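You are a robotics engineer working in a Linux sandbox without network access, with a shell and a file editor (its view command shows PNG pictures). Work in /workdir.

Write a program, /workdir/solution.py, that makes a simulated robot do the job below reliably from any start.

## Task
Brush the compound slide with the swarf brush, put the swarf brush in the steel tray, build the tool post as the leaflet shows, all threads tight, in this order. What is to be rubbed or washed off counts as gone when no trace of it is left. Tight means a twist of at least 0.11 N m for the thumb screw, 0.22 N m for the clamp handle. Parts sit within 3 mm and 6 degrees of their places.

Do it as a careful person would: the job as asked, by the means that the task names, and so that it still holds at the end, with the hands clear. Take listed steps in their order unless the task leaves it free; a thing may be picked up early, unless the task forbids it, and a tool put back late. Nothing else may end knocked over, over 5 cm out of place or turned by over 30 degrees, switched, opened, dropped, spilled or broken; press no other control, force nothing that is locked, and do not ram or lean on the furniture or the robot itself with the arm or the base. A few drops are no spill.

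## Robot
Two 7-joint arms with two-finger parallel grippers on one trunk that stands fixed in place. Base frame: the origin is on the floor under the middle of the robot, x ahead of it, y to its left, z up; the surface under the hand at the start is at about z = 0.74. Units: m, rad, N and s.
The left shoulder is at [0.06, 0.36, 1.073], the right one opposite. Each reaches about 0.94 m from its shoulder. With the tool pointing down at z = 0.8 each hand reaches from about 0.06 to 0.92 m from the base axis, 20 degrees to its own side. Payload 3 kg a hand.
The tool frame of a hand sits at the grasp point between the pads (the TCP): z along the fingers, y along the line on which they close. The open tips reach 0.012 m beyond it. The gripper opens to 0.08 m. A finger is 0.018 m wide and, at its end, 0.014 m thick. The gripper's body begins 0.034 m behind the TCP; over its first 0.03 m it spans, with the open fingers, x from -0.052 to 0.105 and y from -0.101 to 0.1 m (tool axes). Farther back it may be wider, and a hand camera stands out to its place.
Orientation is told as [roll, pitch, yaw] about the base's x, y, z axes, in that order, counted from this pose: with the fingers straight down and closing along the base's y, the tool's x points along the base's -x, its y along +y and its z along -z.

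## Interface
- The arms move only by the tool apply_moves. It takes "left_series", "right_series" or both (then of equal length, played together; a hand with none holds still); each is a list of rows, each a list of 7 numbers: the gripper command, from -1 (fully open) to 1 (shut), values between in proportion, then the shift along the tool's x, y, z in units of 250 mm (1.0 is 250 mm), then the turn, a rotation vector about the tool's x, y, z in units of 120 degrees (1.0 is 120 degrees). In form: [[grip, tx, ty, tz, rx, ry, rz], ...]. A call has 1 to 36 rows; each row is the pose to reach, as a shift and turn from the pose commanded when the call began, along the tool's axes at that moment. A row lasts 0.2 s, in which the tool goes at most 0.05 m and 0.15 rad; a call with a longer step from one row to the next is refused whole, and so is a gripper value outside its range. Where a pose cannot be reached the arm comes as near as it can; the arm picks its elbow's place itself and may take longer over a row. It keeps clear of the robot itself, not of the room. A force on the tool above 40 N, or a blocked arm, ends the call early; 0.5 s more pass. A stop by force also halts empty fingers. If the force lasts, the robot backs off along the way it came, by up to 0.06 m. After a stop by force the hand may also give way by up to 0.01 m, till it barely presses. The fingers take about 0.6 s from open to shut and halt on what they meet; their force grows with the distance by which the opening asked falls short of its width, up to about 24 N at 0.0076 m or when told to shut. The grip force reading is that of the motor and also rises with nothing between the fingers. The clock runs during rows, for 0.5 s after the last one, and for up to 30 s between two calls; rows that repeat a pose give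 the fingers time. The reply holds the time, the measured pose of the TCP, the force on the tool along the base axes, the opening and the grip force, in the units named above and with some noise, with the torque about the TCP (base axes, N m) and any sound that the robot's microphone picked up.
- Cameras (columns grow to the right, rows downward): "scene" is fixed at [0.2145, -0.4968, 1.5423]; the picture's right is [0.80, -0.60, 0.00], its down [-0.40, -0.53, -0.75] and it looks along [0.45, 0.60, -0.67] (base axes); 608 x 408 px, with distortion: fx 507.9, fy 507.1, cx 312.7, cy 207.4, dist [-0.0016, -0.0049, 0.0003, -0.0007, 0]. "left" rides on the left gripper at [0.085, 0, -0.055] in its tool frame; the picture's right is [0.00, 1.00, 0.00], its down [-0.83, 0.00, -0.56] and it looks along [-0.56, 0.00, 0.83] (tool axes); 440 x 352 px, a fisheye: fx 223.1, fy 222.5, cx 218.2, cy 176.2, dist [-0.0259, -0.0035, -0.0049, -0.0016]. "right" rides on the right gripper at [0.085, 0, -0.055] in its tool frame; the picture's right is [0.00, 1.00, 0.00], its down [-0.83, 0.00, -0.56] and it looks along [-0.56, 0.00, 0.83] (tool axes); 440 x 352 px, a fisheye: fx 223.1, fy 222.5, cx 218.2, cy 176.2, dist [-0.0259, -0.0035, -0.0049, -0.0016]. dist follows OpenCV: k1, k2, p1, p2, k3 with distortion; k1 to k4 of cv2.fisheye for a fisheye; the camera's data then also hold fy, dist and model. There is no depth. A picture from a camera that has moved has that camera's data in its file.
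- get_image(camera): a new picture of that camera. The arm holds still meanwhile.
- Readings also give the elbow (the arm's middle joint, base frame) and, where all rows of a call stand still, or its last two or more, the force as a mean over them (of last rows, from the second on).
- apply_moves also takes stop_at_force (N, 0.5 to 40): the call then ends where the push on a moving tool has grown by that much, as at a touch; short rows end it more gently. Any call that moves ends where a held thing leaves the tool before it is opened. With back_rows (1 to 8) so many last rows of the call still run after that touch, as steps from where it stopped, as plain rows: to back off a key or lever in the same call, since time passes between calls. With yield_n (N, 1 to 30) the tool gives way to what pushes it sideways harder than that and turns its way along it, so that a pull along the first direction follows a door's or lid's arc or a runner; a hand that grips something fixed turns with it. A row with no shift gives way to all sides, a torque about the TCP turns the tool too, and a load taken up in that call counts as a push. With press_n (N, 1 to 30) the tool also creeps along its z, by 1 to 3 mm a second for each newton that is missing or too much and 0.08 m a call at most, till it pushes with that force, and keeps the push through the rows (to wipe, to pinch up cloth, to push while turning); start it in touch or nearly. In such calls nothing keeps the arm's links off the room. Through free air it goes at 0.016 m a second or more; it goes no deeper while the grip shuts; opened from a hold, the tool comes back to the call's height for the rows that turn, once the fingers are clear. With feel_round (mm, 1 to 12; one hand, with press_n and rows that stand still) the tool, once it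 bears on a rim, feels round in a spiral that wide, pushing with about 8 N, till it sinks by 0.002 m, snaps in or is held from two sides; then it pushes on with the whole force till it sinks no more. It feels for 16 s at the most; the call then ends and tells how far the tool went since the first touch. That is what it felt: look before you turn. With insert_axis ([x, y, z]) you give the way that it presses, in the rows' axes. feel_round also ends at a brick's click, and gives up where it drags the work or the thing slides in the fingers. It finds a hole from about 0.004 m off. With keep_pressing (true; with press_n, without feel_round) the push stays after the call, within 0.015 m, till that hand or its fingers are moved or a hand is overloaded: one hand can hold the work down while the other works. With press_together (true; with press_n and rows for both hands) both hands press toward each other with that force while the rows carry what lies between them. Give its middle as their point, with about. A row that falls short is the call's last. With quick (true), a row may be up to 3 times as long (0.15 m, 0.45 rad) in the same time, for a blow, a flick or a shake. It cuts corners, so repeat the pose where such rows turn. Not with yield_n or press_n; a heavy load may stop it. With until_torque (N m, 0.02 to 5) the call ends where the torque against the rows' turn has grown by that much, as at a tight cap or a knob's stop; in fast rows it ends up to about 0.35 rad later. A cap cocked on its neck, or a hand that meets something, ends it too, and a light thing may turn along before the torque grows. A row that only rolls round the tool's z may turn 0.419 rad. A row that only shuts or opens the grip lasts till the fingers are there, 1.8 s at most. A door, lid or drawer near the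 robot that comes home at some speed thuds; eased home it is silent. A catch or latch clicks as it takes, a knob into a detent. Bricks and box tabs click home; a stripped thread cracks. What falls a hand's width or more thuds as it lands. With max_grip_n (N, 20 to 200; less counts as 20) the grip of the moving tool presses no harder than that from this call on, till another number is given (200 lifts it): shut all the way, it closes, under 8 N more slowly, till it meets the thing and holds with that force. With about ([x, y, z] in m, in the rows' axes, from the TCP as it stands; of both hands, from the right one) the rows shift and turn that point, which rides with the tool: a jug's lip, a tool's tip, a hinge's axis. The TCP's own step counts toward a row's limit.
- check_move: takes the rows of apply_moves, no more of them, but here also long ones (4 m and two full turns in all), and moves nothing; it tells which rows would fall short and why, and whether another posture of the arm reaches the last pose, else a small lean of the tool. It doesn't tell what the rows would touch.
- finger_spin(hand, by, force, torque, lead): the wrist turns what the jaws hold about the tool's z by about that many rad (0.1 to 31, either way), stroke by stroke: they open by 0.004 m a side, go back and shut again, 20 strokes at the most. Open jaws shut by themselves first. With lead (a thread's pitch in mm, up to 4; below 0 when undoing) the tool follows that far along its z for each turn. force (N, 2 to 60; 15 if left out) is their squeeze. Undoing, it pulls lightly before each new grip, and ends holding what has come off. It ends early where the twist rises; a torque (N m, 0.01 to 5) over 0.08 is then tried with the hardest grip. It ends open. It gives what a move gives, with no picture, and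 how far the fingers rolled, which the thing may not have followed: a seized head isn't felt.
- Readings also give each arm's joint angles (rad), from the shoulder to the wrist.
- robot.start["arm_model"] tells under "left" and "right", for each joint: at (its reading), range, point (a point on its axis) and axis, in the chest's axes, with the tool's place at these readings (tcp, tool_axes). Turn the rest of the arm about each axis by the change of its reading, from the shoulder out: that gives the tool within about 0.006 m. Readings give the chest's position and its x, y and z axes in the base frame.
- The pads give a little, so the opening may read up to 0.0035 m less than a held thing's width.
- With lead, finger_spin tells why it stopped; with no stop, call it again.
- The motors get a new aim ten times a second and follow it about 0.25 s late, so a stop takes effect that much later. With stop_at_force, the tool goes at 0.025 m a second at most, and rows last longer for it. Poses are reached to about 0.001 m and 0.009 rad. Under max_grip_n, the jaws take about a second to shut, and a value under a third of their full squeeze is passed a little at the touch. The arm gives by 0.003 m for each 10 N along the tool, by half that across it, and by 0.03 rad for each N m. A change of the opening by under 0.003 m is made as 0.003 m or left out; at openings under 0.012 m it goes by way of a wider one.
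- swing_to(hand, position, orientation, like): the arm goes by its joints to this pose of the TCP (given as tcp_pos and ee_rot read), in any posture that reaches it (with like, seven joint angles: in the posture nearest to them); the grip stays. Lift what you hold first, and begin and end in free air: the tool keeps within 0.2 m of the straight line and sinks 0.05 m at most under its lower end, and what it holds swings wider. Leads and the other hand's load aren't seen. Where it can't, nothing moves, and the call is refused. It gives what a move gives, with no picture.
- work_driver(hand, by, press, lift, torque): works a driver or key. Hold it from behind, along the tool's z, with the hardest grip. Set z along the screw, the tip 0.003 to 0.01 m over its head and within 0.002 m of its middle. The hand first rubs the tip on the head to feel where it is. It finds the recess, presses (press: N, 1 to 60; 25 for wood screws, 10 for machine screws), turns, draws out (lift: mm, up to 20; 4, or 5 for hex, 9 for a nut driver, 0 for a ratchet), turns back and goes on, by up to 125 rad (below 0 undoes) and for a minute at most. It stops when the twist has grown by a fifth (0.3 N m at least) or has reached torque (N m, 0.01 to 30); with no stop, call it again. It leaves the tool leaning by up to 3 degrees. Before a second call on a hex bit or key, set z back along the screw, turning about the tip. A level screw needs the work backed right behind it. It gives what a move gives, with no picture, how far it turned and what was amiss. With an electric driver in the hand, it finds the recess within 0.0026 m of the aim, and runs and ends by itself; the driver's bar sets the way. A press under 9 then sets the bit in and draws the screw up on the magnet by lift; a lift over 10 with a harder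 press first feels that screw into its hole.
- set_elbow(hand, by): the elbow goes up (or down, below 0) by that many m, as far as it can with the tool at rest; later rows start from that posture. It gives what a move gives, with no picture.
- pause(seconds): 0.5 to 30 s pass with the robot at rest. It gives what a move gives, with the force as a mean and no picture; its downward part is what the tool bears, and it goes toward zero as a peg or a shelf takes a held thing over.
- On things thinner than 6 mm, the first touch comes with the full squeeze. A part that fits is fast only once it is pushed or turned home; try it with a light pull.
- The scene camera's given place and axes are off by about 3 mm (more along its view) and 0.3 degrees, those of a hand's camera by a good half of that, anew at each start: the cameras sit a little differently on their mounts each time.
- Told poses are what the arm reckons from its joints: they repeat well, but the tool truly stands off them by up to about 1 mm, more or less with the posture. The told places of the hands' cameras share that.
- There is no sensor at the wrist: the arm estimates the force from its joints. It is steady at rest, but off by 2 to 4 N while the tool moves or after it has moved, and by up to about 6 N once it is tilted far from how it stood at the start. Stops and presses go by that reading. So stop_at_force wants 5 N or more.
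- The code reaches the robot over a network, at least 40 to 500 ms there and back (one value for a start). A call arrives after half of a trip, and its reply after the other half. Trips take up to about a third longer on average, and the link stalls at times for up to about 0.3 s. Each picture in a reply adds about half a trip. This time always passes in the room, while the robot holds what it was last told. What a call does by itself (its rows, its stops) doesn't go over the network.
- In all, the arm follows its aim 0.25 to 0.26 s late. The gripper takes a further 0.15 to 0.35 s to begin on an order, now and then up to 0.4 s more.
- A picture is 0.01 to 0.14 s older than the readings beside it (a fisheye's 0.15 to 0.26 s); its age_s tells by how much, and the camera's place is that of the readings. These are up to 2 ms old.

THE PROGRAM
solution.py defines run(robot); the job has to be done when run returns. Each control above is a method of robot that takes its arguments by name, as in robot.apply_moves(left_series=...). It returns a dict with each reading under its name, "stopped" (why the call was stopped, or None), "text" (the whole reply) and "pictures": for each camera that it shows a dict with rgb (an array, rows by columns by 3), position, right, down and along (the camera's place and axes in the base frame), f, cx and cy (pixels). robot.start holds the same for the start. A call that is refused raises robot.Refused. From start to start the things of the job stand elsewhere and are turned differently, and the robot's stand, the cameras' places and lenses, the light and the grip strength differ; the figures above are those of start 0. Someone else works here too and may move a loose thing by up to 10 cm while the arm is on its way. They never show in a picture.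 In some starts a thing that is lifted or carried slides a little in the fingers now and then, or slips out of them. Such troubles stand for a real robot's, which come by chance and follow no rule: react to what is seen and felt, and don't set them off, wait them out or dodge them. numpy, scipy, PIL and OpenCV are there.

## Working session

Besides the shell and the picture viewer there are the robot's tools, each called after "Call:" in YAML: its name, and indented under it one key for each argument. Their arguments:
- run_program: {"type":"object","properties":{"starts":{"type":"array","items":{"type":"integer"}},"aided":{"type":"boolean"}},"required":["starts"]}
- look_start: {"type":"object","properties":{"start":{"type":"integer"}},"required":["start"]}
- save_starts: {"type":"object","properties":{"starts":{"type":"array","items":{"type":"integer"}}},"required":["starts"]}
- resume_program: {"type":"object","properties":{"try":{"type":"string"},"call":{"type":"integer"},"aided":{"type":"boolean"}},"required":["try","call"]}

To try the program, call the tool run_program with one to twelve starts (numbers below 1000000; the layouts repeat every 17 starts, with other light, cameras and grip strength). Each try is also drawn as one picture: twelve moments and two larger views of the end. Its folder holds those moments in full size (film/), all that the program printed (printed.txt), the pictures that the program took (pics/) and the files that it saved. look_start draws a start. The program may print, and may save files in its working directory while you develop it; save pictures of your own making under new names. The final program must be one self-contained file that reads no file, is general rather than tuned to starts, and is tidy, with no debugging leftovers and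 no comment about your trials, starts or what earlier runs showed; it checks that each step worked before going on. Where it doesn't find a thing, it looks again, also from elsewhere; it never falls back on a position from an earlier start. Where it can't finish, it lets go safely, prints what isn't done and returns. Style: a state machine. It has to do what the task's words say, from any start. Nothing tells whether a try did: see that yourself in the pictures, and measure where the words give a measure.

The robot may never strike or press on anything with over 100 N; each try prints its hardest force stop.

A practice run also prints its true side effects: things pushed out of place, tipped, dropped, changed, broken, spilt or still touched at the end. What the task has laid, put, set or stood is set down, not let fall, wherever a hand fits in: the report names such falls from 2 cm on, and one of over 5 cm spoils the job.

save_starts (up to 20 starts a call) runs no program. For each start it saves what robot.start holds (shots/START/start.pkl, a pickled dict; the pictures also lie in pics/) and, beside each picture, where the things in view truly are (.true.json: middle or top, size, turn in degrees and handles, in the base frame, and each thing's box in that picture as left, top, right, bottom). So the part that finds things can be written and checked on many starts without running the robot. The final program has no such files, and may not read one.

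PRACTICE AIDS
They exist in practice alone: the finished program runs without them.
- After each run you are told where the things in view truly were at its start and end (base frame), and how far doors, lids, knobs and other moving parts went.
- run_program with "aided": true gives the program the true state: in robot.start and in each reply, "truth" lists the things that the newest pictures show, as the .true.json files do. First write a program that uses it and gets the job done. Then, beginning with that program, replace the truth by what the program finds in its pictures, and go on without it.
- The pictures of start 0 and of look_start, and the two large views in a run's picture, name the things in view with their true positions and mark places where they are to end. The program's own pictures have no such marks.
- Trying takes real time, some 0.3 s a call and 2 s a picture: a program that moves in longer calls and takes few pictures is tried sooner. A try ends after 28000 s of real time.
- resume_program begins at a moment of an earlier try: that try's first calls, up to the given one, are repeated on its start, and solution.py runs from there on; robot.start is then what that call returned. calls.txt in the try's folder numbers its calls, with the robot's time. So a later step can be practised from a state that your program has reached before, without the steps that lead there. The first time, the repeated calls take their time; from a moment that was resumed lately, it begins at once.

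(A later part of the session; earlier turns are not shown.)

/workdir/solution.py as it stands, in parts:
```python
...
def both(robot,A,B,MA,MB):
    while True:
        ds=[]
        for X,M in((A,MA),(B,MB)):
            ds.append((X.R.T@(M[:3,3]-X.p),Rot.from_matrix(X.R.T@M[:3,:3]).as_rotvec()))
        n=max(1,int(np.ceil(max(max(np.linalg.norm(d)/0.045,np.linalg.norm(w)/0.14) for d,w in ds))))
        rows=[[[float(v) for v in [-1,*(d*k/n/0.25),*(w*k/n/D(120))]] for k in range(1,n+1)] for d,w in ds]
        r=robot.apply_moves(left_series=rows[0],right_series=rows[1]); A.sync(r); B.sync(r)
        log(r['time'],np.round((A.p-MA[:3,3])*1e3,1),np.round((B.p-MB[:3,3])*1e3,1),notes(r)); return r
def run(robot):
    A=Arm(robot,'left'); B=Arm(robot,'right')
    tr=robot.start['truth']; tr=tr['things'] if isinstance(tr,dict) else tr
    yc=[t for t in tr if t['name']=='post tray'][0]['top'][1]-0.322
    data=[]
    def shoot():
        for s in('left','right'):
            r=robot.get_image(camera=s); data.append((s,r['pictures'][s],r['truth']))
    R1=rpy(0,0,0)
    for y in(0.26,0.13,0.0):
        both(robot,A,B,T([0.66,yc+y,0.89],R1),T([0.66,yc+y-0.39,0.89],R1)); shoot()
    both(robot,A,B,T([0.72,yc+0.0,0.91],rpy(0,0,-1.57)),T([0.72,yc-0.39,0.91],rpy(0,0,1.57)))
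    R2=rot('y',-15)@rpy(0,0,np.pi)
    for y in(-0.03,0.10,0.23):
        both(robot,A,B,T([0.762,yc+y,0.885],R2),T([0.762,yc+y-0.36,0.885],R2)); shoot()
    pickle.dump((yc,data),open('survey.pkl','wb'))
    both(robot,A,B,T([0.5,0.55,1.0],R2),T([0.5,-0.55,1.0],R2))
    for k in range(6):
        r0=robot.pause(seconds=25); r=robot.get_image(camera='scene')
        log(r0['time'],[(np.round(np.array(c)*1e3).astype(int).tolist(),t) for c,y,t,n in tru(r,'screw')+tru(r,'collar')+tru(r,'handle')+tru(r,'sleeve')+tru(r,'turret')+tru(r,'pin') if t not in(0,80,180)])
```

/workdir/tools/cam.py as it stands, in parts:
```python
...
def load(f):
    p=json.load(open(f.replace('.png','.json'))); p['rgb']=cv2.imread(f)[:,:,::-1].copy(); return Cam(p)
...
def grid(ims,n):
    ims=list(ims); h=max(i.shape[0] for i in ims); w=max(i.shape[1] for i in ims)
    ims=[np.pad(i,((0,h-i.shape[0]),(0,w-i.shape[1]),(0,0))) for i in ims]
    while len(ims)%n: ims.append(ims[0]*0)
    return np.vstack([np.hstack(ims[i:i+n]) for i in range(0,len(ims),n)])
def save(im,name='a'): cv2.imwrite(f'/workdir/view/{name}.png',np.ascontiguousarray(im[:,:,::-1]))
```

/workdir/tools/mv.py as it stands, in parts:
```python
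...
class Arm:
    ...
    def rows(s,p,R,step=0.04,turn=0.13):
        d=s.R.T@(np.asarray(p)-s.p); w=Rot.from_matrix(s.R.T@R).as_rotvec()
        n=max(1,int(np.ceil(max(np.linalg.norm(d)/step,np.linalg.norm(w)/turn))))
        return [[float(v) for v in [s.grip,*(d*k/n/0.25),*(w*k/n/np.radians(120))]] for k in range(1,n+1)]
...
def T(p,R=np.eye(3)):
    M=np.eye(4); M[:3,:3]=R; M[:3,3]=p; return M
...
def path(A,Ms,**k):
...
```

```bash
cd /workdir; cat runs/017_start17/log.txt runs/017_start18/log.txt | cut -c1-200; python3 -c "
import sys; sys.path.insert(0,'tools')
from cam import *
import pickle
yc,d=pickle.load(open('runs/017_start17/survey.pkl','rb'))
save(grid([p['rgb'][::-1,::-1] if i<6 else p['rgb'] for i,(s,p,t) in enumerate(d)],4))"
```

```text
2.2 [-0.6  0.8  0.4] [-0.6  0.1  0.9] 
4.1 [ 0.7 -0.1 -0.5] [ 0.6  0.6 -0.7] 
6.6 [-0.2  1.1  0. ] [0.6 0.4 0.7] 
11.0 [-0.1 -1.5  1.2] [-0.6 -0.1 -0.3] 
14.2 [-0.3 -0.1  0.2] [ 0.1 -0.2 -0.2] 
16.0 [-0.2 -1.   0.5] [ 0.5 -1.2  0. ] 
18.6 [ 0.2 -1.5 -0.7] [ 0.1 -1.4  1. ] 
23.9 [-0.2  3.6  0.8] [ 0.2  1.4 -0.9] 
49.6 [([599, -172, 756], 51), ([800, -160, 781], 4)]
75.5 [([599, -172, 756], 51), ([800, -160, 781], 4)]
101.5 [([599, -172, 756], 51), ([800, -160, 781], 4)]
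127.3 [([599, -172, 756], 51), ([800, -160, 781], 4)]
153.3 [([599, -172, 756], 51), ([800, -160, 781], 4)]
179.2 [([599, -172, 756], 51), ([800, -160, 781], 4)]
2.3 [-0.6  0.7 -0.9] [ 0.3  0.5 -0.8] 
4.5 [0.3 1.3 0.4] [0.2 1.1 0.3] 
6.0 [ 0.2 -0.3  0.2] [ 0.1 -0.1  0. ] 
10.0 [ 0.1 -1.7  0.5] [-0.1 -0.8 -0.4] 
13.1 [-0.4  0.4  0.3] [ 0.1 -0.1  0.5] 
15.3 [ 0.9 -1.5 -0.2] [ 0.1 -1.3  0.4] 
16.9 [-1.2  1.5 -1.1] [-1.1  0.8 -0.1] 
21.8 [ 1.4  1.4 -0.7] [0.2 0.6 0.1] 
47.4 [([599, 236, 756], 50), ([800, -160, 781], 4)]
73.1 [([599, 236, 756], 50), ([800, -160, 781], 4)]
98.8 [([599, 236, 756], 50), ([800, -160, 781], 4)]
124.5 [([599, 236, 756], 50), ([800, -160, 781], 4)]
150.3 [([599, 236, 756], 50), ([800, -160, 781], 4)]
176.0 [([599, 236, 756], 50), ([800, -160, 781], 4)]
```

View /workdir/view/a.png

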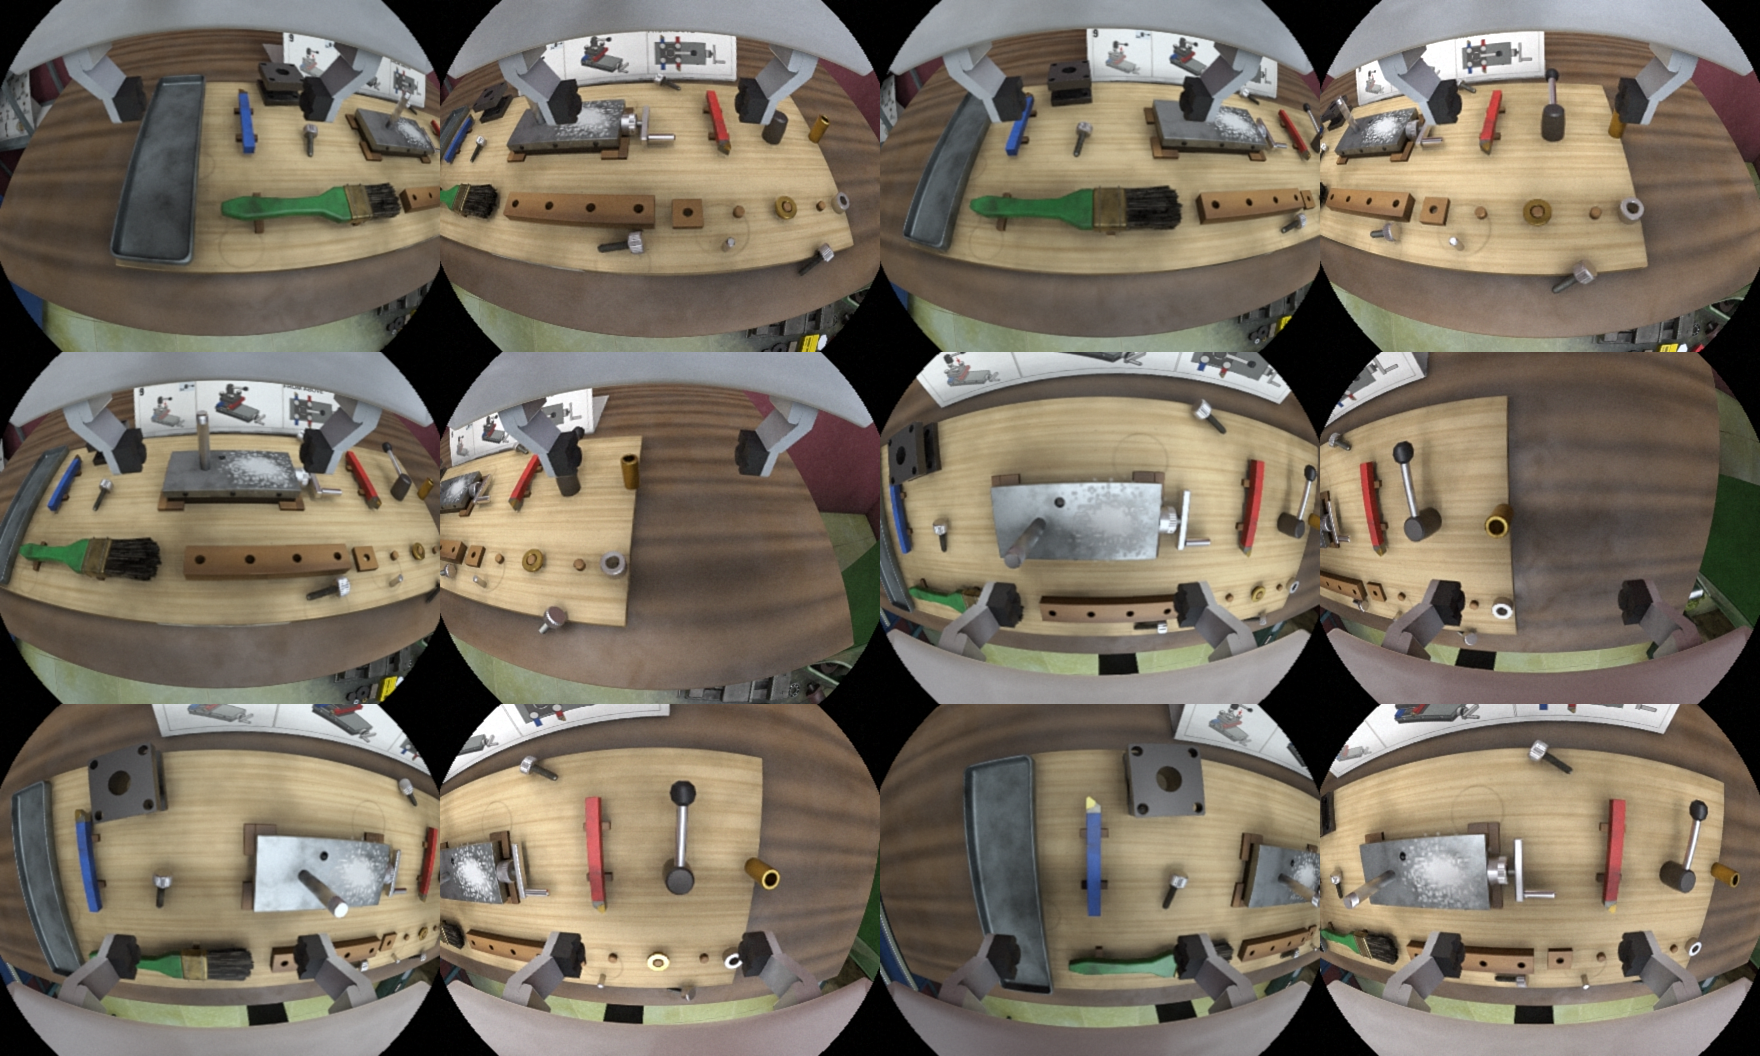

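```bash
cd /workdir; python3 - <<'EOF'
s=open('solution.py').read()
s=s.replace("        r=robot.apply_moves(left_series=rows[0],right_series=rows[1])","        r=robot.apply_moves(left_series=rows[0]+rows[0][-1:]*2,right_series=rows[1]+rows[1][-1:]*2)")
s=s[:s.index("    both(robot,A,B,T([0.5,0.55")]+"    for k in range(5): robot.pause(seconds=30)\n"
open('solution.py','w').write(s)
EOF
```

```text
(no output)
```

Call:
run_program:
  starts: [19,20,21,22,23,24,25,26]
  aided: true

```text
start 19: the program ran to its end; ended at 174 s after 24 calls; force stops 0; side effects: none; picture: runs/018_start19/film.png
truly, at the start (base frame, m): swarf brush middle [0.66, 0.25, 0.768], turned -90.0 degrees; compound slide middle [0.77, 0.024, 0.803], turned -90.0 degrees; post tray top [0.745, 0.387, 0.759], turned -90.0 degrees; index pin middle [0.594, 0.004, 0.744], turned 93.0 degrees; centre sleeve middle [0.686, -0.04, 0.776], turned 49.0 degrees; tool turret middle [0.738, 0.215, 0.776], turned -154.0 degrees; blue turning tool middle [0.783, 0.297, 0.768], turned -90.0 degrees; red turning tool middle [0.782, -0.135, 0.768], turned 90.0 degrees; thrust washer middle [0.66, -0.193, 0.764], turned -90.0 degrees; spacing collar middle [0.611, -0.209, 0.762], turned 166.0 degrees; thumb screw middle [0.599, -0.158, 0.756], turned -152.0 degrees; thumb screw middle [0.711, -0.301, 0.756], turned -65.0 degrees; thumb screw middle [0.632, -0.249, 0.762], turned -136.0 degrees; thumb screw middle [0.721, -0.189, 0.762], turned 3.0 degrees; clamp handle middle [0.8, -0.21, 0.781], turned 0.0 degrees; green brush bristles middle [0.66, 0.149, 0.769], turned to 0.6 degrees (shut 0.0, open 50.0)
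truly, at the end (base frame, m): swarf brush middle [0.66, 0.25, 0.768], turned -90.0 degrees; compound slide middle [0.77, 0.024, 0.803], turned -90.0 degrees; post tray top [0.745, 0.387, 0.759], turned -90.0 degrees; index pin middle [0.594, 0.004, 0.744], turned 93.0 degrees; centre sleeve middle [0.686, -0.04, 0.776], turned 49.0 degrees; tool turret middle [0.738, 0.215, 0.776], turned -154.0 degrees; blue turning tool middle [0.783, 0.297, 0.768], turned -90.0 degrees; red turning tool middle [0.782, -0.135, 0.768], turned 90.0 degrees; thrust washer middle [0.66, -0.193, 0.764], turned -90.0 degrees; spacing collar middle [0.611, -0.209, 0.762], turned 166.0 degrees; thumb screw middle [0.599, -0.158, 0.756], turned -152.0 degrees; thumb screw middle [0.711, -0.301, 0.756], turned -65.0 degrees; thumb screw middle [0.632, -0.249, 0.762], turned -136.0 degrees; thumb screw middle [0.721, -0.189, 0.762], turned 3.0 degrees; clamp handle middle [0.8, -0.21, 0.781], turned 0.0 degrees; steel tray middle [0.745, 0.387, 0.764], turned -90.0 degrees
truly, parts that move: green brush bristles turns from 0 (shut) to 50 (open) degrees: 0.6 at the start, 0.6 to 0.6 on the way, 0.6 at the end

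start 20: the program ran to its end; ended at 181 s after 24 calls; force stops 0; side effects: none; picture: runs/018_start20/film.png
truly, at the start (base frame, m): swarf brush middle [0.66, 0.15, 0.768], turned -90.0 degrees; compound slide middle [0.77, -0.076, 0.803], turned -90.0 degrees; post tray top [0.745, 0.287, 0.759], turned -90.0 degrees; index pin middle [0.622, -0.191, 0.765], turned -44.0 degrees; centre sleeve middle [0.756, -0.368, 0.776], turned -51.0 degrees; tool turret middle [0.736, 0.08, 0.776], turned -175.0 degrees; blue turning tool middle [0.783, 0.197, 0.768], turned -90.0 degrees; red turning tool middle [0.782, -0.235, 0.768], turned 90.0 degrees; thrust washer middle [0.66, -0.293, 0.764], turned -90.0 degrees; spacing collar middle [0.856, -0.084, 0.762], turned -163.0 degrees; thumb screw middle [0.876, -0.22, 0.762], turned -24.0 degrees; thumb screw middle [0.864, -0.142, 0.762], turned -77.0 degrees; thumb screw middle [0.663, 0.011, 0.762], turned -49.0 degrees; thumb screw middle [0.624, -0.047, 0.762], turned -21.0 degrees; clamp handle middle [0.8, -0.31, 0.781], turned 0.0 degrees; steel tray middle [0.745, 0.287, 0.764], turned -90.0 degrees
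truly, at the end (base frame, m): swarf brush middle [0.66, 0.15, 0.768], turned -90.0 degrees; compound slide middle [0.77, -0.076, 0.803], turned -90.0 degrees; post tray top [0.745, 0.287, 0.759], turned -90.0 degrees; index pin middle [0.622, -0.191, 0.765], turned -44.0 degrees; centre sleeve middle [0.756, -0.368, 0.776], turned -51.0 degrees; tool turret middle [0.736, 0.08, 0.776], turned -175.0 degrees; blue turning tool middle [0.783, 0.197, 0.768], turned -90.0 degrees; red turning tool middle [0.782, -0.235, 0.768], turned 90.0 degrees; thrust washer middle [0.66, -0.293, 0.764], turned -90.0 degrees; spacing collar middle [0.856, -0.084, 0.762], turned -163.0 degrees; thumb screw middle [0.876, -0.22, 0.762], turned -24.0 degrees; thumb screw middle [0.864, -0.142, 0.762], turned -77.0 degrees; thumb screw middle [0.663, 0.011, 0.762], turned -49.0 degrees; thumb screw middle [0.624, -0.047, 0.762], turned -21.0 degrees; clamp handle middle [0.8, -0.31, 0.781], turned 0.0 degrees; steel tray middle [0.745, 0.287, 0.764], turned -90.0 degrees
truly, parts that move: green brush bristles turns from 0 (shut) to 50 (open) degrees: 0.6 at the start, 0.6 to 0.6 on the way, 0.6 at the end

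start 21: the program ran to its end; ended at 173 s after 24 calls; force stops 0; side effects: none; picture: runs/018_start21/film.png
truly, at the start (base frame, m): swarf brush middle [0.66, 0.3, 0.768], turned -90.0 degrees; compound slide middle [0.77, 0.074, 0.803], turned -90.0 degrees; post tray top [0.745, 0.437, 0.759], turned -90.0 degrees; index pin middle [0.607, -0.069, 0.765], turned -82.0 degrees; centre sleeve middle [0.762, -0.231, 0.776], turned 25.0 degrees; tool turret middle [0.828, 0.268, 0.776], turned 60.0 degrees; blue turning tool middle [0.783, 0.347, 0.768], turned -90.0 degrees; red turning tool middle [0.782, -0.085, 0.768], turned 90.0 degrees; thrust washer middle [0.66, -0.143, 0.764], turned -90.0 degrees; spacing collar middle [0.876, -0.15, 0.762], turned -64.0 degrees; thumb screw middle [0.611, -0.167, 0.761], turned 165.0 degrees; thumb screw middle [0.6, -0.103, 0.756], turned -169.0 degrees; thumb screw middle [0.715, 0.255, 0.762], turned -90.0 degrees; thumb screw middle [0.59, 0.12, 0.747], turned 147.0 degrees; clamp handle middle [0.8, -0.16, 0.781], turned 0.0 degrees
truly, at the end (base frame, m): swarf brush middle [0.66, 0.3, 0.768], turned -90.0 degrees; compound slide middle [0.77, 0.074, 0.803], turned -90.0 degrees; post tray top [0.745, 0.437, 0.759], turned -90.0 degrees; index pin middle [0.607, -0.069, 0.765], turned -82.0 degrees; centre sleeve middle [0.762, -0.231, 0.776], turned 25.0 degrees; tool turret middle [0.828, 0.268, 0.776], turned 60.0 degrees; blue turning tool middle [0.783, 0.347, 0.768], turned -90.0 degrees; red turning tool middle [0.782, -0.085, 0.768], turned 90.0 degrees; thrust washer middle [0.66, -0.143, 0.764], turned -90.0 degrees; spacing collar middle [0.876, -0.15, 0.762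], turned -64.0 degrees; thumb screw middle [0.611, -0.167, 0.761], turned 165.0 degrees; thumb screw middle [0.6, -0.103, 0.756], turned -169.0 degrees; thumb screw middle [0.715, 0.255, 0.762], turned -90.0 degrees; thumb screw middle [0.59, 0.12, 0.747], turned 147.0 degrees; clamp handle middle [0.8, -0.16, 0.781], turned 0.0 degrees; steel tray middle [0.745, 0.437, 0.764], turned -90.0 degrees
truly, parts that move: green brush bristles turns from 0 (shut) to 50 (open) degrees: 0.6 at the start, 0.6 to 0.6 on the way, 0.6 at the end

start 22: the program ran to its end; ended at 174 s after 24 calls; force stops 0; side effects: none; picture: runs/018_start22/film.png
truly, at the start (base frame, m): swarf brush middle [0.66, 0.3, 0.768], turned -90.0 degrees; compound slide middle [0.77, 0.074, 0.803], turned -90.0 degrees; post tray top [0.745, 0.437, 0.759], turned -90.0 degrees; index pin middle [0.828, -0.021, 0.765], turned 12.0 degrees; centre sleeve middle [0.874, 0.077, 0.776], turned -131.0 degrees; tool turret middle [0.851, 0.245, 0.776], turned -26.0 degrees; blue turning tool middle [0.783, 0.347, 0.768], turned -90.0 degrees; red turning tool middle [0.782, -0.085, 0.768], turned 90.0 degrees; thrust washer middle [0.66, -0.143, 0.764], turned -90.0 degrees; spacing collar middle [0.708, 0.011, 0.762], turned 6.0 degrees; thumb screw middle [0.597, 0.018, 0.755], turned 175.0 degrees; thumb screw middle [0.589, -0.182, 0.747], turned -146.0 degrees; thumb screw middle [0.717, -0.114, 0.762], turned -142.0 degrees; thumb screw middle [0.857, -0.303, 0.747], turned 58.0 degrees; clamp handle middle [0.8, -0.16, 0.781], turned 0.0 degrees; green brush bristles middle [0.66, 0.199, 0.769], turned to 0.6 degrees (shut 0.0, open 50.0)
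truly, at the end (base frame, m): swarf brush middle [0.66, 0.3, 0.768], turned -90.0 degrees; compound slide middle [0.77, 0.074, 0.803], turned -90.0 degrees; post tray top [0.745, 0.437, 0.759], turned -90.0 degrees; index pin middle [0.828, -0.021, 0.765], turned 12.0 degrees; centre sleeve middle [0.874, 0.077, 0.776], turned -131.0 degrees; tool turret middle [0.851, 0.245, 0.776], turned -26.0 degrees; blue turning tool middle [0.783, 0.347, 0.768], turned -90.0 degrees; red turning tool middle [0.782, -0.085, 0.768], turned 90.0 degrees; thrust washer middle [0.66, -0.143, 0.764], turned -90.0 degrees; spacing collar middle [0.708, 0.011, 0.762], turned 6.0 degrees; thumb screw middle [0.597, 0.018, 0.755], turned 175.0 degrees; thumb screw middle [0.589, -0.182, 0.747], turned -146.0 degrees; thumb screw middle [0.717, -0.114, 0.762], turned -142.0 degrees; thumb screw middle [0.857, -0.303, 0.747], turned 58.0 degrees; clamp handle middle [0.8, -0.16, 0.781], turned 0.0 degrees; steel tray middle [0.745, 0.437, 0.764], turned -90.0 degrees
truly, parts that move: green brush bristles turns from 0 (shut) to 50 (open) degrees: 0.6 at the start, 0.6 to 0.6 on the way, 0.6 at the end

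start 23: the program ran to its end; ended at 171 s after 24 calls; force stops 0; side effects: none; picture: runs/018_start23/film.png
truly, at the start (base frame, m): swarf brush middle [0.66, 0.3, 0.768], turned -90.0 degrees; compound slide middle [0.785, 0.097, 0.803], turned -145.0 degrees; post tray top [0.745, 0.437, 0.759], turned -90.0 degrees; index pin middle [0.881, -0.05, 0.765], turned -95.0 degrees; centre sleeve middle [0.634, -0.258, 0.761], turned 60.0 degrees; tool turret middle [0.849, 0.268, 0.776], turned 169.0 degrees; blue turning tool middle [0.783, 0.347, 0.768], turned -90.0 degrees; red turning tool middle [0.782, -0.085, 0.768], turned 90.0 degrees; thrust washer middle [0.66, -0.143, 0.764], turned -90.0 degrees; spacing collar middle [0.587, 0.054, 0.752], turned 90.0 degrees; thumb screw middle [0.558, 0.098, 0.747], turned 10.0 degrees; thumb screw middle [0.699, -0.075, 0.762], turned 40.0 degrees; thumb screw middle [0.694, -0.191, 0.762], turned -157.0 degrees; thumb screw middle [0.594, 0.272, 0.755], turned 179.0 degrees; clamp handle middle [0.8, -0.16, 0.781], turned 0.0 degrees; green brush bristles middle [0.66, 0.199, 0.769], turned to 0.6 degrees (shut 0.0, open 50.0)
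truly, at the end (base frame, m): swarf brush middle [0.66, 0.3, 0.768], turned -90.0 degrees; compound slide middle [0.785, 0.097, 0.803], turned -145.0 degrees; post tray top [0.745, 0.437, 0.759], turned -90.0 degrees; index pin middle [0.881, -0.05, 0.765], turned -95.0 degrees; centre sleeve middle [0.634, -0.258, 0.761], turned 60.0 degrees; tool turret middle [0.849, 0.268, 0.776], turned 169.0 degrees; blue turning tool middle [0.783, 0.347, 0.768], turned -90.0 degrees; red turning tool middle [0.782, -0.085, 0.768], turned 90.0 degrees; thrust washer middle [0.66, -0.143, 0.764], turned -90.0 degrees; spacing collar middle [0.587, 0.054, 0.752], turned 90.0 degrees; thumb screw middle [0.558, 0.098, 0.747], turned 10.0 degrees; thumb screw middle [0.699, -0.075, 0.762], turned 40.0 degrees; thumb screw middle [0.694, -0.191, 0.762], turned -157.0 degrees; thumb screw middle [0.594, 0.272, 0.755], turned 179.0 degrees; clamp handle middle [0.8, -0.16, 0.781], turned 0.0 degrees; steel tray middle [0.745, 0.437, 0.764], turned -90.0 degrees
truly, parts that move: green brush bristles turns from 0 (shut) to 50 (open) degrees: 0.6 at the start, 0.6 to 0.6 on the way, 0.6 at the end

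start 24: the program ran to its end; ended at 171 s after 24 calls; force stops 0; side effects: none; picture: runs/018_start24/film.png
truly, at the start (base frame, m): swarf brush middle [0.66, 0.301, 0.768], turned -90.0 degrees; compound slide middle [0.77, 0.074, 0.803], turned -90.0 degrees; post tray top [0.745, 0.437, 0.759], turned -90.0 degrees; index pin middle [0.849, 0.16, 0.765], turned 104.0 degrees; centre sleeve middle [0.757, -0.262, 0.761], turned 4.0 degrees; tool turret middle [0.822, 0.267, 0.776], turned 87.0 degrees; blue turning tool middle [0.783, 0.347, 0.768], turned -90.0 degrees; red turning tool middle [0.782, -0.085, 0.768], turned 90.0 degrees; thrust washer middle [0.66, -0.143, 0.764], turned -90.0 degrees; spacing collar middle [0.621, -0.228, 0.762], turned 20.0 degrees; thumb screw middle [0.843, 0.029, 0.762], turned -50.0 degrees; thumb screw middle [0.597, 0.314, 0.755], turned 164.0 degrees; thumb screw middle [0.576, 0.091, 0.747], turned 152.0 degrees; thumb screw middle [0.617, 0.007, 0.762], turned 104.0 degrees; clamp handle middle [0.815, -0.245, 0.761], turned 122.0 degrees; green brush bristles middle [0.66, 0.199, 0.769], turned to 0.6 degrees (shut 0.0, open 50.0)
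truly, at the end (base frame, m): swarf brush middle [0.66, 0.301, 0.768], turned -90.0 degrees; compound slide middle [0.77, 0.074, 0.803], turned -90.0 degrees; post tray top [0.745, 0.437, 0.759], turned -90.0 degrees; index pin middle [0.849, 0.16, 0.765], turned 104.0 degrees; centre sleeve middle [0.757, -0.262, 0.761], turned 4.0 degrees; tool turret middle [0.822, 0.267, 0.776], turned 87.0 degrees; blue turning tool middle [0.783, 0.347, 0.768], turned -90.0 degrees; red turning tool middle [0.782, -0.085, 0.768], turned 90.0 degrees; thrust washer middle [0.66, -0.143, 0.764], turned -90.0 degrees; spacing collar middle [0.621, -0.228, 0.762], turned 20.0 degrees; thumb screw middle [0.843, 0.029, 0.762], turned -50.0 degrees; thumb screw middle [0.597, 0.314, 0.755], turned 164.0 degrees; thumb screw middle [0.576, 0.091, 0.747], turned 152.0 degrees; thumb screw middle [0.617, 0.007, 0.762], turned 104.0 degrees; clamp handle middle [0.815, -0.245, 0.761], turned 122.0 degrees; steel tray middle [0.745, 0.437, 0.764], turned -90.0 degrees
truly, parts that move: green brush bristles turns from 0 (shut) to 50 (open) degrees: 0.6 at the start, 0.6 to 0.6 on the way, 0.6 at the end

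start 25: the program ran to its end; ended at 177 s after 24 calls; force stops 0; side effects: none; picture: runs/018_start25/film.png
truly, at the start (base frame, m): swarf brush middle [0.66, 0.301, 0.768], turned -90.0 degrees; compound slide middle [0.77, 0.074, 0.803], turned -90.0 degrees; post tray top [0.745, 0.437, 0.759], turned -90.0 degrees; index pin middle [0.748, -0.122, 0.765], turned -149.0 degrees; centre sleeve middle [0.58, -0.197, 0.75], turned -90.0 degrees; tool turret middle [0.813, 0.269, 0.776], turned 171.0 degrees; blue turning tool middle [0.783, 0.347, 0.768], turned -90.0 degrees; red turning tool middle [0.782, -0.085, 0.768], turned 90.0 degrees; thrust washer middle [0.66, -0.143, 0.764], turned -90.0 degrees; spacing collar middle [0.624, 0.025, 0.762], turned -83.0 degrees; thumb screw middle [0.868, -0.08, 0.762], turned 24.0 degrees; thumb screw middle [0.597, 0.363, 0.756], turned 163.0 degrees; thumb screw middle [0.577, 0.253, 0.747], turned 57.0 degrees; thumb screw middle [0.829, 0.008, 0.762], turned 42.0 degrees; clamp handle middle [0.8, -0.16, 0.781], turned 0.0 degrees; green brush bristles middle [0.66, 0.199, 0.769], turned to 0.6 degrees (shut 0.0, open 50.0)
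truly, at the end (base frame, m): swarf brush middle [0.66, 0.301, 0.768], turned -90.0 degrees; compound slide middle [0.77, 0.074, 0.803], turned -90.0 degrees; post tray top [0.745, 0.437, 0.759], turned -90.0 degrees; index pin middle [0.748, -0.122, 0.765], turned -149.0 degrees; centre sleeve middle [0.58, -0.197, 0.75], turned -90.0 degrees; tool turret middle [0.813, 0.269, 0.776], turned 171.0 degrees; blue turning tool middle [0.783, 0.347, 0.768], turned -90.0 degrees; red turning tool middle [0.782, -0.085, 0.768], turned 90.0 degrees; thrust washer middle [0.66, -0.143, 0.764], turned -90.0 degrees; spacing collar middle [0.624, 0.025, 0.762], turned -83.0 degrees; thumb screw middle [0.868, -0.08, 0.762], turned 24.0 degrees; thumb screw middle [0.597, 0.363, 0.756], turned 163.0 degrees; thumb screw middle [0.577, 0.253, 0.747], turned 57.0 degrees; thumb screw middle [0.829, 0.008, 0.762], turned 42.0 degrees; clamp handle middle [0.8, -0.16, 0.781], turned 0.0 degrees; steel tray middle [0.745, 0.437, 0.764], turned -90.0 degrees
truly, parts that move: green brush bristles turns from 0 (shut) to 50 (open) degrees: 0.6 at the start, 0.6 to 0.6 on the way, 0.6 at the end

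start 26: the program ran to its end; ended at 181 s after 24 calls; force stops 0; side effects: none; picture: runs/018_start26/film.png
truly, at the start (base frame, m): swarf brush middle [0.66, 0.201, 0.768], turned -90.0 degrees; compound slide middle [0.77, -0.026, 0.803], turned -90.0 degrees; post tray top [0.745, 0.337, 0.759], turned -90.0 degrees; centre sleeve middle [0.875, -0.291, 0.776], turned 111.0 degrees; tool turret middle [0.775, 0.16, 0.776], turned -90.0 degrees; blue turning tool middle [0.783, 0.247, 0.768], turned -90.0 degrees; red turning tool middle [0.782, -0.185, 0.768], turned 90.0 degrees; thrust washer middle [0.66, -0.243, 0.764], turned -90.0 degrees; spacing collar middle [0.759, -0.357, 0.753], turned -125.0 degrees; thumb screw middle [0.573, 0.012, 0.747], turned 169.0 degrees; thumb screw middle [0.625, -0.155, 0.762], turned -156.0 degrees; thumb screw middle [0.679, -0.177, 0.762], turned -165.0 degrees; thumb screw middle [0.839, 0.143, 0.762], turned -56.0 degrees; clamp handle middle [0.8, -0.26, 0.781], turned 0.0 degrees; green brush bristles middle [0.66, 0.099, 0.769], turned to 0.6 degrees (shut 0.0, open 50.0)
truly, at the end (base frame, m): swarf brush middle [0.66, 0.201, 0.768], turned -90.0 degrees; compound slide middle [0.77, -0.026, 0.803], turned -90.0 degrees; post tray top [0.745, 0.337, 0.759], turned -90.0 degrees; index pin middle [0.843, -0.322, 0.765], turned 153.0 degrees; centre sleeve middle [0.875, -0.291, 0.776], turned 111.0 degrees; tool turret middle [0.775, 0.16, 0.776], turned -90.0 degrees; blue turning tool middle [0.783, 0.247, 0.768], turned -90.0 degrees; red turning tool middle [0.782, -0.185, 0.768], turned 90.0 degrees; thrust washer middle [0.66, -0.243, 0.764], turned -90.0 degrees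; spacing collar middle [0.759, -0.357, 0.753], turned -125.0 degrees; thumb screw middle [0.573, 0.012, 0.747], turned 169.0 degrees; thumb screw middle [0.625, -0.155, 0.762], turned -156.0 degrees; thumb screw middle [0.679, -0.177, 0.762], turned -165.0 degrees; thumb screw middle [0.839, 0.143, 0.762], turned -56.0 degrees; clamp handle middle [0.8, -0.26, 0.781], turned 0.0 degrees; steel tray middle [0.745, 0.337, 0.764], turned -90.0 degrees
truly, parts that move: green brush bristles turns from 0 (shut) to 50 (open) degrees: 0.6 at the start, 0.6 to 0.6 on the way, 0.6 at the end
```

Call:
run_program:
  starts: [27,28,29,30,31,32,33]
  aided: true

```text
start 27: the program ran to its end; ended at 175 s after 24 calls; force stops 0; side effects: none; picture: runs/019_start27/film.png
truly, at the start (base frame, m): swarf brush middle [0.66, 0.301, 0.768], turned -90.0 degrees; compound slide middle [0.77, 0.074, 0.803], turned -90.0 degrees; post tray top [0.745, 0.437, 0.759], turned -90.0 degrees; centre sleeve middle [0.792, -0.241, 0.776], turned 86.0 degrees; tool turret middle [0.845, 0.282, 0.776], turned 5.0 degrees; blue turning tool middle [0.783, 0.347, 0.768], turned -90.0 degrees; red turning tool middle [0.782, -0.085, 0.768], turned 90.0 degrees; thrust washer middle [0.66, -0.143, 0.764], turned -90.0 degrees; spacing collar middle [0.62, -0.037, 0.762], turned 103.0 degrees; thumb screw middle [0.836, 0.004, 0.762], turned -8.0 degrees; thumb screw middle [0.749, -0.053, 0.762], turned 149.0 degrees; thumb screw middle [0.727, 0.275, 0.762], turned 95.0 degrees; thumb screw middle [0.717, -0.143, 0.762], turned 131.0 degrees; clamp handle middle [0.8, -0.16, 0.781], turned 0.0 degrees; green brush bristles middle [0.66, 0.199, 0.769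], turned to 0.6 degrees (shut 0.0, open 50.0)
truly, at the end (base frame, m): swarf brush middle [0.66, 0.301, 0.768], turned -90.0 degrees; compound slide middle [0.77, 0.074, 0.803], turned -90.0 degrees; post tray top [0.745, 0.437, 0.759], turned -90.0 degrees; index pin middle [0.62, 0.201, 0.765], turned -140.0 degrees; centre sleeve middle [0.792, -0.241, 0.776], turned 86.0 degrees; tool turret middle [0.845, 0.282, 0.776], turned 5.0 degrees; blue turning tool middle [0.783, 0.347, 0.768], turned -90.0 degrees; red turning tool middle [0.782, -0.085, 0.768], turned 90.0 degrees; thrust washer middle [0.66, -0.143, 0.764], turned -90.0 degrees; spacing collar middle [0.62, -0.037, 0.762], turned 103.0 degrees; thumb screw middle [0.836, 0.004, 0.762], turned -8.0 degrees; thumb screw middle [0.749, -0.053, 0.762], turned 149.0 degrees; thumb screw middle [0.727, 0.275, 0.762], turned 95.0 degrees; thumb screw middle [0.717, -0.143, 0.762], turned 131.0 degrees; clamp handle middle [0.8, -0.16, 0.781], turned 0.0 degrees; steel tray middle [0.745, 0.437, 0.764], turned -90.0 degrees
truly, parts that move: green brush bristles turns from 0 (shut) to 50 (open) degrees: 0.6 at the start, 0.6 to 0.6 on the way, 0.6 at the end

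start 28: the program ran to its end; ended at 171 s after 24 calls; force stops 0; side effects: none; picture: runs/019_start28/film.png
truly, at the start (base frame, m): swarf brush middle [0.66, 0.151, 0.768], turned -90.0 degrees; compound slide middle [0.77, -0.076, 0.803], turned -90.0 degrees; post tray top [0.745, 0.287, 0.759], turned -90.0 degrees; index pin middle [0.607, 0.037, 0.765], turned 22.0 degrees; centre sleeve middle [0.606, -0.378, 0.776], turned 134.0 degrees; tool turret middle [0.849, 0.101, 0.776], turned -142.0 degrees; blue turning tool middle [0.783, 0.197, 0.768], turned -90.0 degrees; red turning tool middle [0.782, -0.235, 0.768], turned 90.0 degrees; thrust washer middle [0.66, -0.293, 0.764], turned -90.0 degrees; spacing collar middle [0.573, -0.147, 0.747], turned -24.0 degrees; thumb screw middle [0.85, -0.111, 0.762], turned -25.0 degrees; thumb screw middle [0.61, -0.288, 0.761], turned -166.0 degrees; thumb screw middle [0.799, -0.291, 0.762], turned 153.0 degrees; thumb screw middle [0.686, -0.196, 0.762], turned 19.0 degrees; clamp handle middle [0.796, -0.403, 0.76], turned 165.0 degrees
truly, at the end (base frame, m): swarf brush middle [0.66, 0.151, 0.768], turned -90.0 degrees; compound slide middle [0.77, -0.076, 0.803], turned -90.0 degrees; post tray top [0.745, 0.287, 0.759], turned -90.0 degrees; index pin middle [0.607, 0.037, 0.765], turned 22.0 degrees; centre sleeve middle [0.606, -0.378, 0.776], turned 134.0 degrees; tool turret middle [0.849, 0.101, 0.776], turned -142.0 degrees; blue turning tool middle [0.783, 0.197, 0.768], turned -90.0 degrees; red turning tool middle [0.782, -0.235, 0.768], turned 90.0 degrees; thrust washer middle [0.66, -0.293, 0.764], turned -90.0 degrees; spacing collar middle [0.573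, -0.147, 0.747], turned -24.0 degrees; thumb screw middle [0.85, -0.111, 0.762], turned -25.0 degrees; thumb screw middle [0.61, -0.288, 0.761], turned -166.0 degrees; thumb screw middle [0.799, -0.291, 0.762], turned 153.0 degrees; thumb screw middle [0.686, -0.196, 0.762], turned 19.0 degrees; clamp handle middle [0.796, -0.403, 0.76], turned 165.0 degrees; steel tray middle [0.745, 0.287, 0.764], turned -90.0 degrees
truly, parts that move: green brush bristles turns from 0 (shut) to 50 (open) degrees: 0.6 at the start, 0.6 to 0.6 on the way, 0.6 at the end

start 29: the program ran to its end; ended at 174 s after 24 calls; force stops 0; side effects: none; picture: runs/019_start29/film.png
truly, at the start (base frame, m): swarf brush middle [0.66, 0.2, 0.768], turned -90.0 degrees; compound slide middle [0.77, -0.026, 0.803], turned -90.0 degrees; post tray top [0.745, 0.337, 0.759], turned -90.0 degrees; index pin middle [0.684, -0.193, 0.765], turned 108.0 degrees; centre sleeve middle [0.622, 0.07, 0.776], turned 160.0 degrees; tool turret middle [0.84, 0.181, 0.776], turned -54.0 degrees; blue turning tool middle [0.783, 0.247, 0.768], turned -90.0 degrees; red turning tool middle [0.782, -0.185, 0.768], turned 90.0 degrees; thrust washer middle [0.66, -0.243, 0.764], turned -90.0 degrees; spacing collar middle [0.592, -0.168, 0.747], turned 166.0 degrees; thumb screw middle [0.615, 0.031, 0.762], turned -139.0 degrees; thumb screw middle [0.596, 0.178, 0.756], turned 159.0 degrees; thumb screw middle [0.614, -0.132, 0.761], turned -166.0 degrees; thumb screw middle [0.708, -0.24, 0.762], turned 27.0 degrees; clamp handle middle [0.8, -0.26, 0.781], turned 0.0 degrees; green brush bristles middle [0.66, 0.099, 0.769], turned to 0.6 degrees (shut 0.0, open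 50.0)
truly, at the end (base frame, m): swarf brush middle [0.66, 0.2, 0.768], turned -90.0 degrees; compound slide middle [0.77, -0.026, 0.803], turned -90.0 degrees; post tray top [0.745, 0.337, 0.759], turned -90.0 degrees; index pin middle [0.684, -0.193, 0.765], turned 108.0 degrees; tool turret middle [0.84, 0.181, 0.776], turned -54.0 degrees; blue turning tool middle [0.783, 0.247, 0.768], turned -90.0 degrees; red turning tool middle [0.782, -0.185, 0.768], turned 90.0 degrees; thrust washer middle [0.66, -0.243, 0.764], turned -90.0 degrees; spacing collar middle [0.592, -0.168, 0.747], turned 166.0 degrees; thumb screw middle [0.615, 0.031, 0.762], turned -139.0 degrees; thumb screw middle [0.596, 0.178, 0.756], turned 159.0 degrees; thumb screw middle [0.614, -0.132, 0.761], turned -166.0 degrees; thumb screw middle [0.708, -0.24, 0.762], turned 27.0 degrees; clamp handle middle [0.8, -0.26, 0.781], turned 0.0 degrees; steel tray middle [0.745, 0.337, 0.764], turned -90.0 degrees; tool post board middle [0.745, 0.015, 0.755], turned -90.0 degrees
truly, parts that move: green brush bristles turns from 0 (shut) to 50 (open) degrees: 0.6 at the start, 0.6 to 0.6 on the way, 0.6 at the end

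start 30: the program ran to its end; ended at 173 s after 24 calls; force stops 0; side effects: none; picture: runs/019_start30/film.png
truly, at the start (base frame, m): swarf brush middle [0.66, 0.25, 0.768], turned -90.0 degrees; compound slide middle [0.77, 0.024, 0.803], turned -90.0 degrees; post tray top [0.745, 0.387, 0.759], turned -90.0 degrees; index pin middle [0.629, 0.124, 0.765], turned -40.0 degrees; centre sleeve middle [0.688, -0.293, 0.776], turned -72.0 degrees; tool turret middle [0.58, 0.014, 0.77], turned -111.0 degrees; blue turning tool middle [0.783, 0.297, 0.768], turned -90.0 degrees; red turning tool middle [0.782, -0.135, 0.768], turned 90.0 degrees; thrust washer middle [0.66, -0.193, 0.764], turned -90.0 degrees; spacing collar middle [0.879, -0.225, 0.762], turned 154.0 degrees; thumb screw middle [0.669, -0.125, 0.762], turned -147.0 degrees; thumb screw middle [0.871, -0.077, 0.762], turned -85.0 degrees; thumb screw middle [0.735, 0.23, 0.762], turned -158.0 degrees; thumb screw middle [0.589, 0.239, 0.747], turned -170.0 degrees; clamp handle middle [0.594, -0.164, 0.759], turned 79.0 degrees
truly, at the end (base frame, m): swarf brush middle [0.66, 0.25, 0.768], turned -90.0 degrees; compound slide middle [0.77, 0.024, 0.803], turned -90.0 degrees; post tray top [0.745, 0.387, 0.759], turned -90.0 degrees; centre sleeve middle [0.688, -0.293, 0.776], turned -72.0 degrees; tool turret middle [0.58, 0.014, 0.77], turned -111.0 degrees; blue turning tool middle [0.783, 0.297, 0.768], turned -90.0 degrees; red turning tool middle [0.782, -0.135, 0.768], turned 90.0 degrees; thrust washer middle [0.66, -0.193, 0.764], turned -90.0 degrees; spacing collar middle [0.879, -0.225, 0.762], turned 154.0 degrees; thumb screw middle [0.669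, -0.125, 0.762], turned -147.0 degrees; thumb screw middle [0.871, -0.077, 0.762], turned -85.0 degrees; thumb screw middle [0.735, 0.23, 0.762], turned -158.0 degrees; thumb screw middle [0.589, 0.239, 0.747], turned -170.0 degrees; clamp handle middle [0.594, -0.164, 0.759], turned 79.0 degrees; steel tray middle [0.745, 0.387, 0.764], turned -90.0 degrees; tool post board middle [0.745, 0.065, 0.755], turned -90.0 degrees
truly, parts that move: green brush bristles turns from 0 (shut) to 50 (open) degrees: 0.6 at the start, 0.6 to 0.6 on the way, 0.6 at the end

start 31: the program ran to its end; ended at 173 s after 24 calls; force stops 0; side effects: none; picture: runs/019_start31/film.png
truly, at the start (base frame, m): swarf brush middle [0.66, 0.3, 0.768], turned -90.0 degrees; compound slide middle [0.77, 0.074, 0.803], turned -90.0 degrees; post tray top [0.745, 0.437, 0.759], turned -90.0 degrees; index pin middle [0.607, 0.148, 0.765], turned -80.0 degrees; centre sleeve middle [0.783, -0.242, 0.776], turned -121.0 degrees; tool turret middle [0.764, 0.255, 0.776], turned -60.0 degrees; blue turning tool middle [0.783, 0.347, 0.768], turned -90.0 degrees; red turning tool middle [0.782, -0.085, 0.768], turned 90.0 degrees; thrust washer middle [0.66, -0.143, 0.764], turned -90.0 degrees; spacing collar middle [0.672, -0.263, 0.752], turned -1.0 degrees; thumb screw middle [0.868, 0.364, 0.762], turned -123.0 degrees; thumb screw middle [0.603, 0.074, 0.758], turned 147.0 degrees; thumb screw middle [0.855, 0.198, 0.762], turned 12.0 degrees; thumb screw middle [0.681, -0.006, 0.762], turned -105.0 degrees; clamp handle middle [0.8, -0.16, 0.781], turned 0.0 degrees; tool post board middle [0.745, 0.115, 0.755], turned -90.0 degrees
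truly, at the end (base frame, m): swarf brush middle [0.66, 0.3, 0.768], turned -90.0 degrees; compound slide middle [0.77, 0.074, 0.803], turned -90.0 degrees; post tray top [0.745, 0.437, 0.759], turned -90.0 degrees; centre sleeve middle [0.783, -0.242, 0.776], turned -121.0 degrees; tool turret middle [0.764, 0.255, 0.776], turned -60.0 degrees; blue turning tool middle [0.783, 0.347, 0.768], turned -90.0 degrees; red turning tool middle [0.782, -0.085, 0.768], turned 90.0 degrees; thrust washer middle [0.66, -0.143, 0.764], turned -90.0 degrees; spacing collar middle [0.672, -0.263, 0.752], turned -1.0 degrees; thumb screw middle [0.868, 0.364, 0.762], turned -123.0 degrees; thumb screw middle [0.603, 0.074, 0.758], turned 147.0 degrees; thumb screw middle [0.855, 0.198, 0.762], turned 12.0 degrees; thumb screw middle [0.681, -0.006, 0.762], turned -105.0 degrees; clamp handle middle [0.8, -0.16, 0.781], turned 0.0 degrees; steel tray middle [0.745, 0.437, 0.764], turned -90.0 degrees; tool post board middle [0.745, 0.115, 0.755], turned -90.0 degrees
truly, parts that move: green brush bristles turns from 0 (shut) to 50 (open) degrees: 0.6 at the start, 0.6 to 0.6 on the way, 0.6 at the end

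start 32: the program ran to its end; ended at 169 s after 24 calls; force stops 0; side effects: none; picture: runs/019_start32/film.png
truly, at the start (base frame, m): swarf brush middle [0.66, 0.25, 0.768], turned -90.0 degrees; compound slide middle [0.77, 0.024, 0.803], turned -90.0 degrees; post tray top [0.745, 0.387, 0.759], turned -90.0 degrees; index pin middle [0.615, -0.263, 0.765], turned 137.0 degrees; centre sleeve middle [0.816, -0.288, 0.776], turned 109.0 degrees; tool turret middle [0.736, 0.205, 0.776], turned 10.0 degrees; blue turning tool middle [0.783, 0.297, 0.768], turned -90.0 degrees; red turning tool middle [0.782, -0.135, 0.768], turned 90.0 degrees; thrust washer middle [0.66, -0.193, 0.764], turned -90.0 degrees; spacing collar middle [0.711, -0.331, 0.747], turned 110.0 degrees; thumb screw middle [0.824, -0.2, 0.762], turned -163.0 degrees; thumb screw middle [0.843, 0.195, 0.762], turned -31.0 degrees; thumb screw middle [0.599, 0.106, 0.756], turned 154.0 degrees; thumb screw middle [0.715, -0.23, 0.762], turned -27.0 degrees; clamp handle middle [0.595, -0.046, 0.759], turned 78.0 degrees; steel tray middle [0.745, 0.387, 0.764], turned -90.0 degrees
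truly, at the end (base frame, m): swarf brush middle [0.66, 0.25, 0.768], turned -90.0 degrees; compound slide middle [0.77, 0.024, 0.803], turned -90.0 degrees; post tray top [0.745, 0.387, 0.759], turned -90.0 degrees; index pin middle [0.615, -0.263, 0.765], turned 137.0 degrees; centre sleeve middle [0.816, -0.288, 0.776], turned 109.0 degrees; tool turret middle [0.736, 0.205, 0.776], turned 10.0 degrees; blue turning tool middle [0.783, 0.297, 0.768], turned -90.0 degrees; red turning tool middle [0.782, -0.135, 0.768], turned 90.0 degrees; thrust washer middle [0.66, -0.193, 0.764], turned -90.0 degrees; spacing collar middle [0.711, -0.331, 0.747], turned 110.0 degrees; thumb screw middle [0.824, -0.2, 0.762], turned -163.0 degrees; thumb screw middle [0.843, 0.195, 0.762], turned -31.0 degrees; thumb screw middle [0.599, 0.106, 0.756], turned 154.0 degrees; thumb screw middle [0.715, -0.23, 0.762], turned -27.0 degrees; clamp handle middle [0.595, -0.046, 0.759], turned 78.0 degrees; steel tray middle [0.745, 0.387, 0.764], turned -90.0 degrees
truly, parts that move: green brush bristles turns from 0 (shut) to 50 (open) degrees: 0.6 at the start, 0.6 to 0.6 on the way, 0.6 at the end

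start 33: the program ran to its end; ended at 175 s after 24 calls; force stops 0; side effects: none; picture: runs/019_start33/film.png
truly, at the start (base frame, m): swarf brush middle [0.66, 0.3, 0.768], turned -90.0 degrees; compound slide middle [0.77, 0.074, 0.803], turned -90.0 degrees; post tray top [0.745, 0.437, 0.759], turned -90.0 degrees; index pin middle [0.865, 0.079, 0.765], turned 151.0 degrees; centre sleeve middle [0.617, -0.049, 0.776], turned -61.0 degrees; tool turret middle [0.736, 0.268, 0.776], turned -93.0 degrees; blue turning tool middle [0.783, 0.347, 0.768], turned -90.0 degrees; red turning tool middle [0.782, -0.085, 0.768], turned 90.0 degrees; thrust washer middle [0.66, -0.143, 0.764], turned -90.0 degrees; spacing collar middle [0.684, -0.281, 0.747], turned -8.0 degrees; thumb screw middle [0.834, 0.249, 0.762], turned 94.0 degrees; thumb screw middle [0.563, -0.065, 0.747], turned -45.0 degrees; thumb screw middle [0.706, -0.022, 0.762], turned -60.0 degrees; thumb screw middle [0.811, -0.209, 0.762], turned -137.0 degrees; clamp handle middle [0.8, -0.16, 0.781], turned 0.0 degrees
truly, at the end (base frame, m): swarf brush middle [0.66, 0.3, 0.768], turned -90.0 degrees; compound slide middle [0.77, 0.074, 0.803], turned -90.0 degrees; post tray top [0.745, 0.437, 0.759], turned -90.0 degrees; index pin middle [0.865, 0.079, 0.765], turned 151.0 degrees; centre sleeve middle [0.617, -0.049, 0.776], turned -61.0 degrees; tool turret middle [0.736, 0.268, 0.776], turned -93.0 degrees; blue turning tool middle [0.783, 0.347, 0.768], turned -90.0 degrees; red turning tool middle [0.782, -0.085, 0.768], turned 90.0 degrees; thrust washer middle [0.66, -0.143, 0.764], turned -90.0 degrees; spacing collar middle [0.684, -0.281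, 0.747], turned -8.0 degrees; thumb screw middle [0.834, 0.249, 0.762], turned 94.0 degrees; thumb screw middle [0.563, -0.065, 0.747], turned -45.0 degrees; thumb screw middle [0.706, -0.022, 0.762], turned -60.0 degrees; thumb screw middle [0.811, -0.209, 0.762], turned -137.0 degrees; clamp handle middle [0.8, -0.16, 0.781], turned 0.0 degrees; steel tray middle [0.745, 0.437, 0.764], turned -90.0 degrees
truly, parts that move: green brush bristles turns from 0 (shut) to 50 (open) degrees: 0.6 at the start, 0.6 to 0.6 on the way, 0.6 at the end
```

```bash
cd /workdir; mkdir -p data src; for s in $(seq 17 33); do cp runs/01[789]_start$s/survey.pkl data/L$((s-17)).pkl; done
python3 -c "
import sys; sys.path.insert(0,'tools')
from cam import *
import pickle
ims=[]
for L in range(17):
    yc,d=pickle.load(open(f'data/L{L}.pkl','rb'))
    im=d[1][1]['rgb'][::-1,::-1][60:310,40:400].copy(); cv2.putText(im,str(L),(3,14),0,0.5,(0,255,0),1); ims.append(im)
save(grid(ims,5))"
```

```text
(no output)
```

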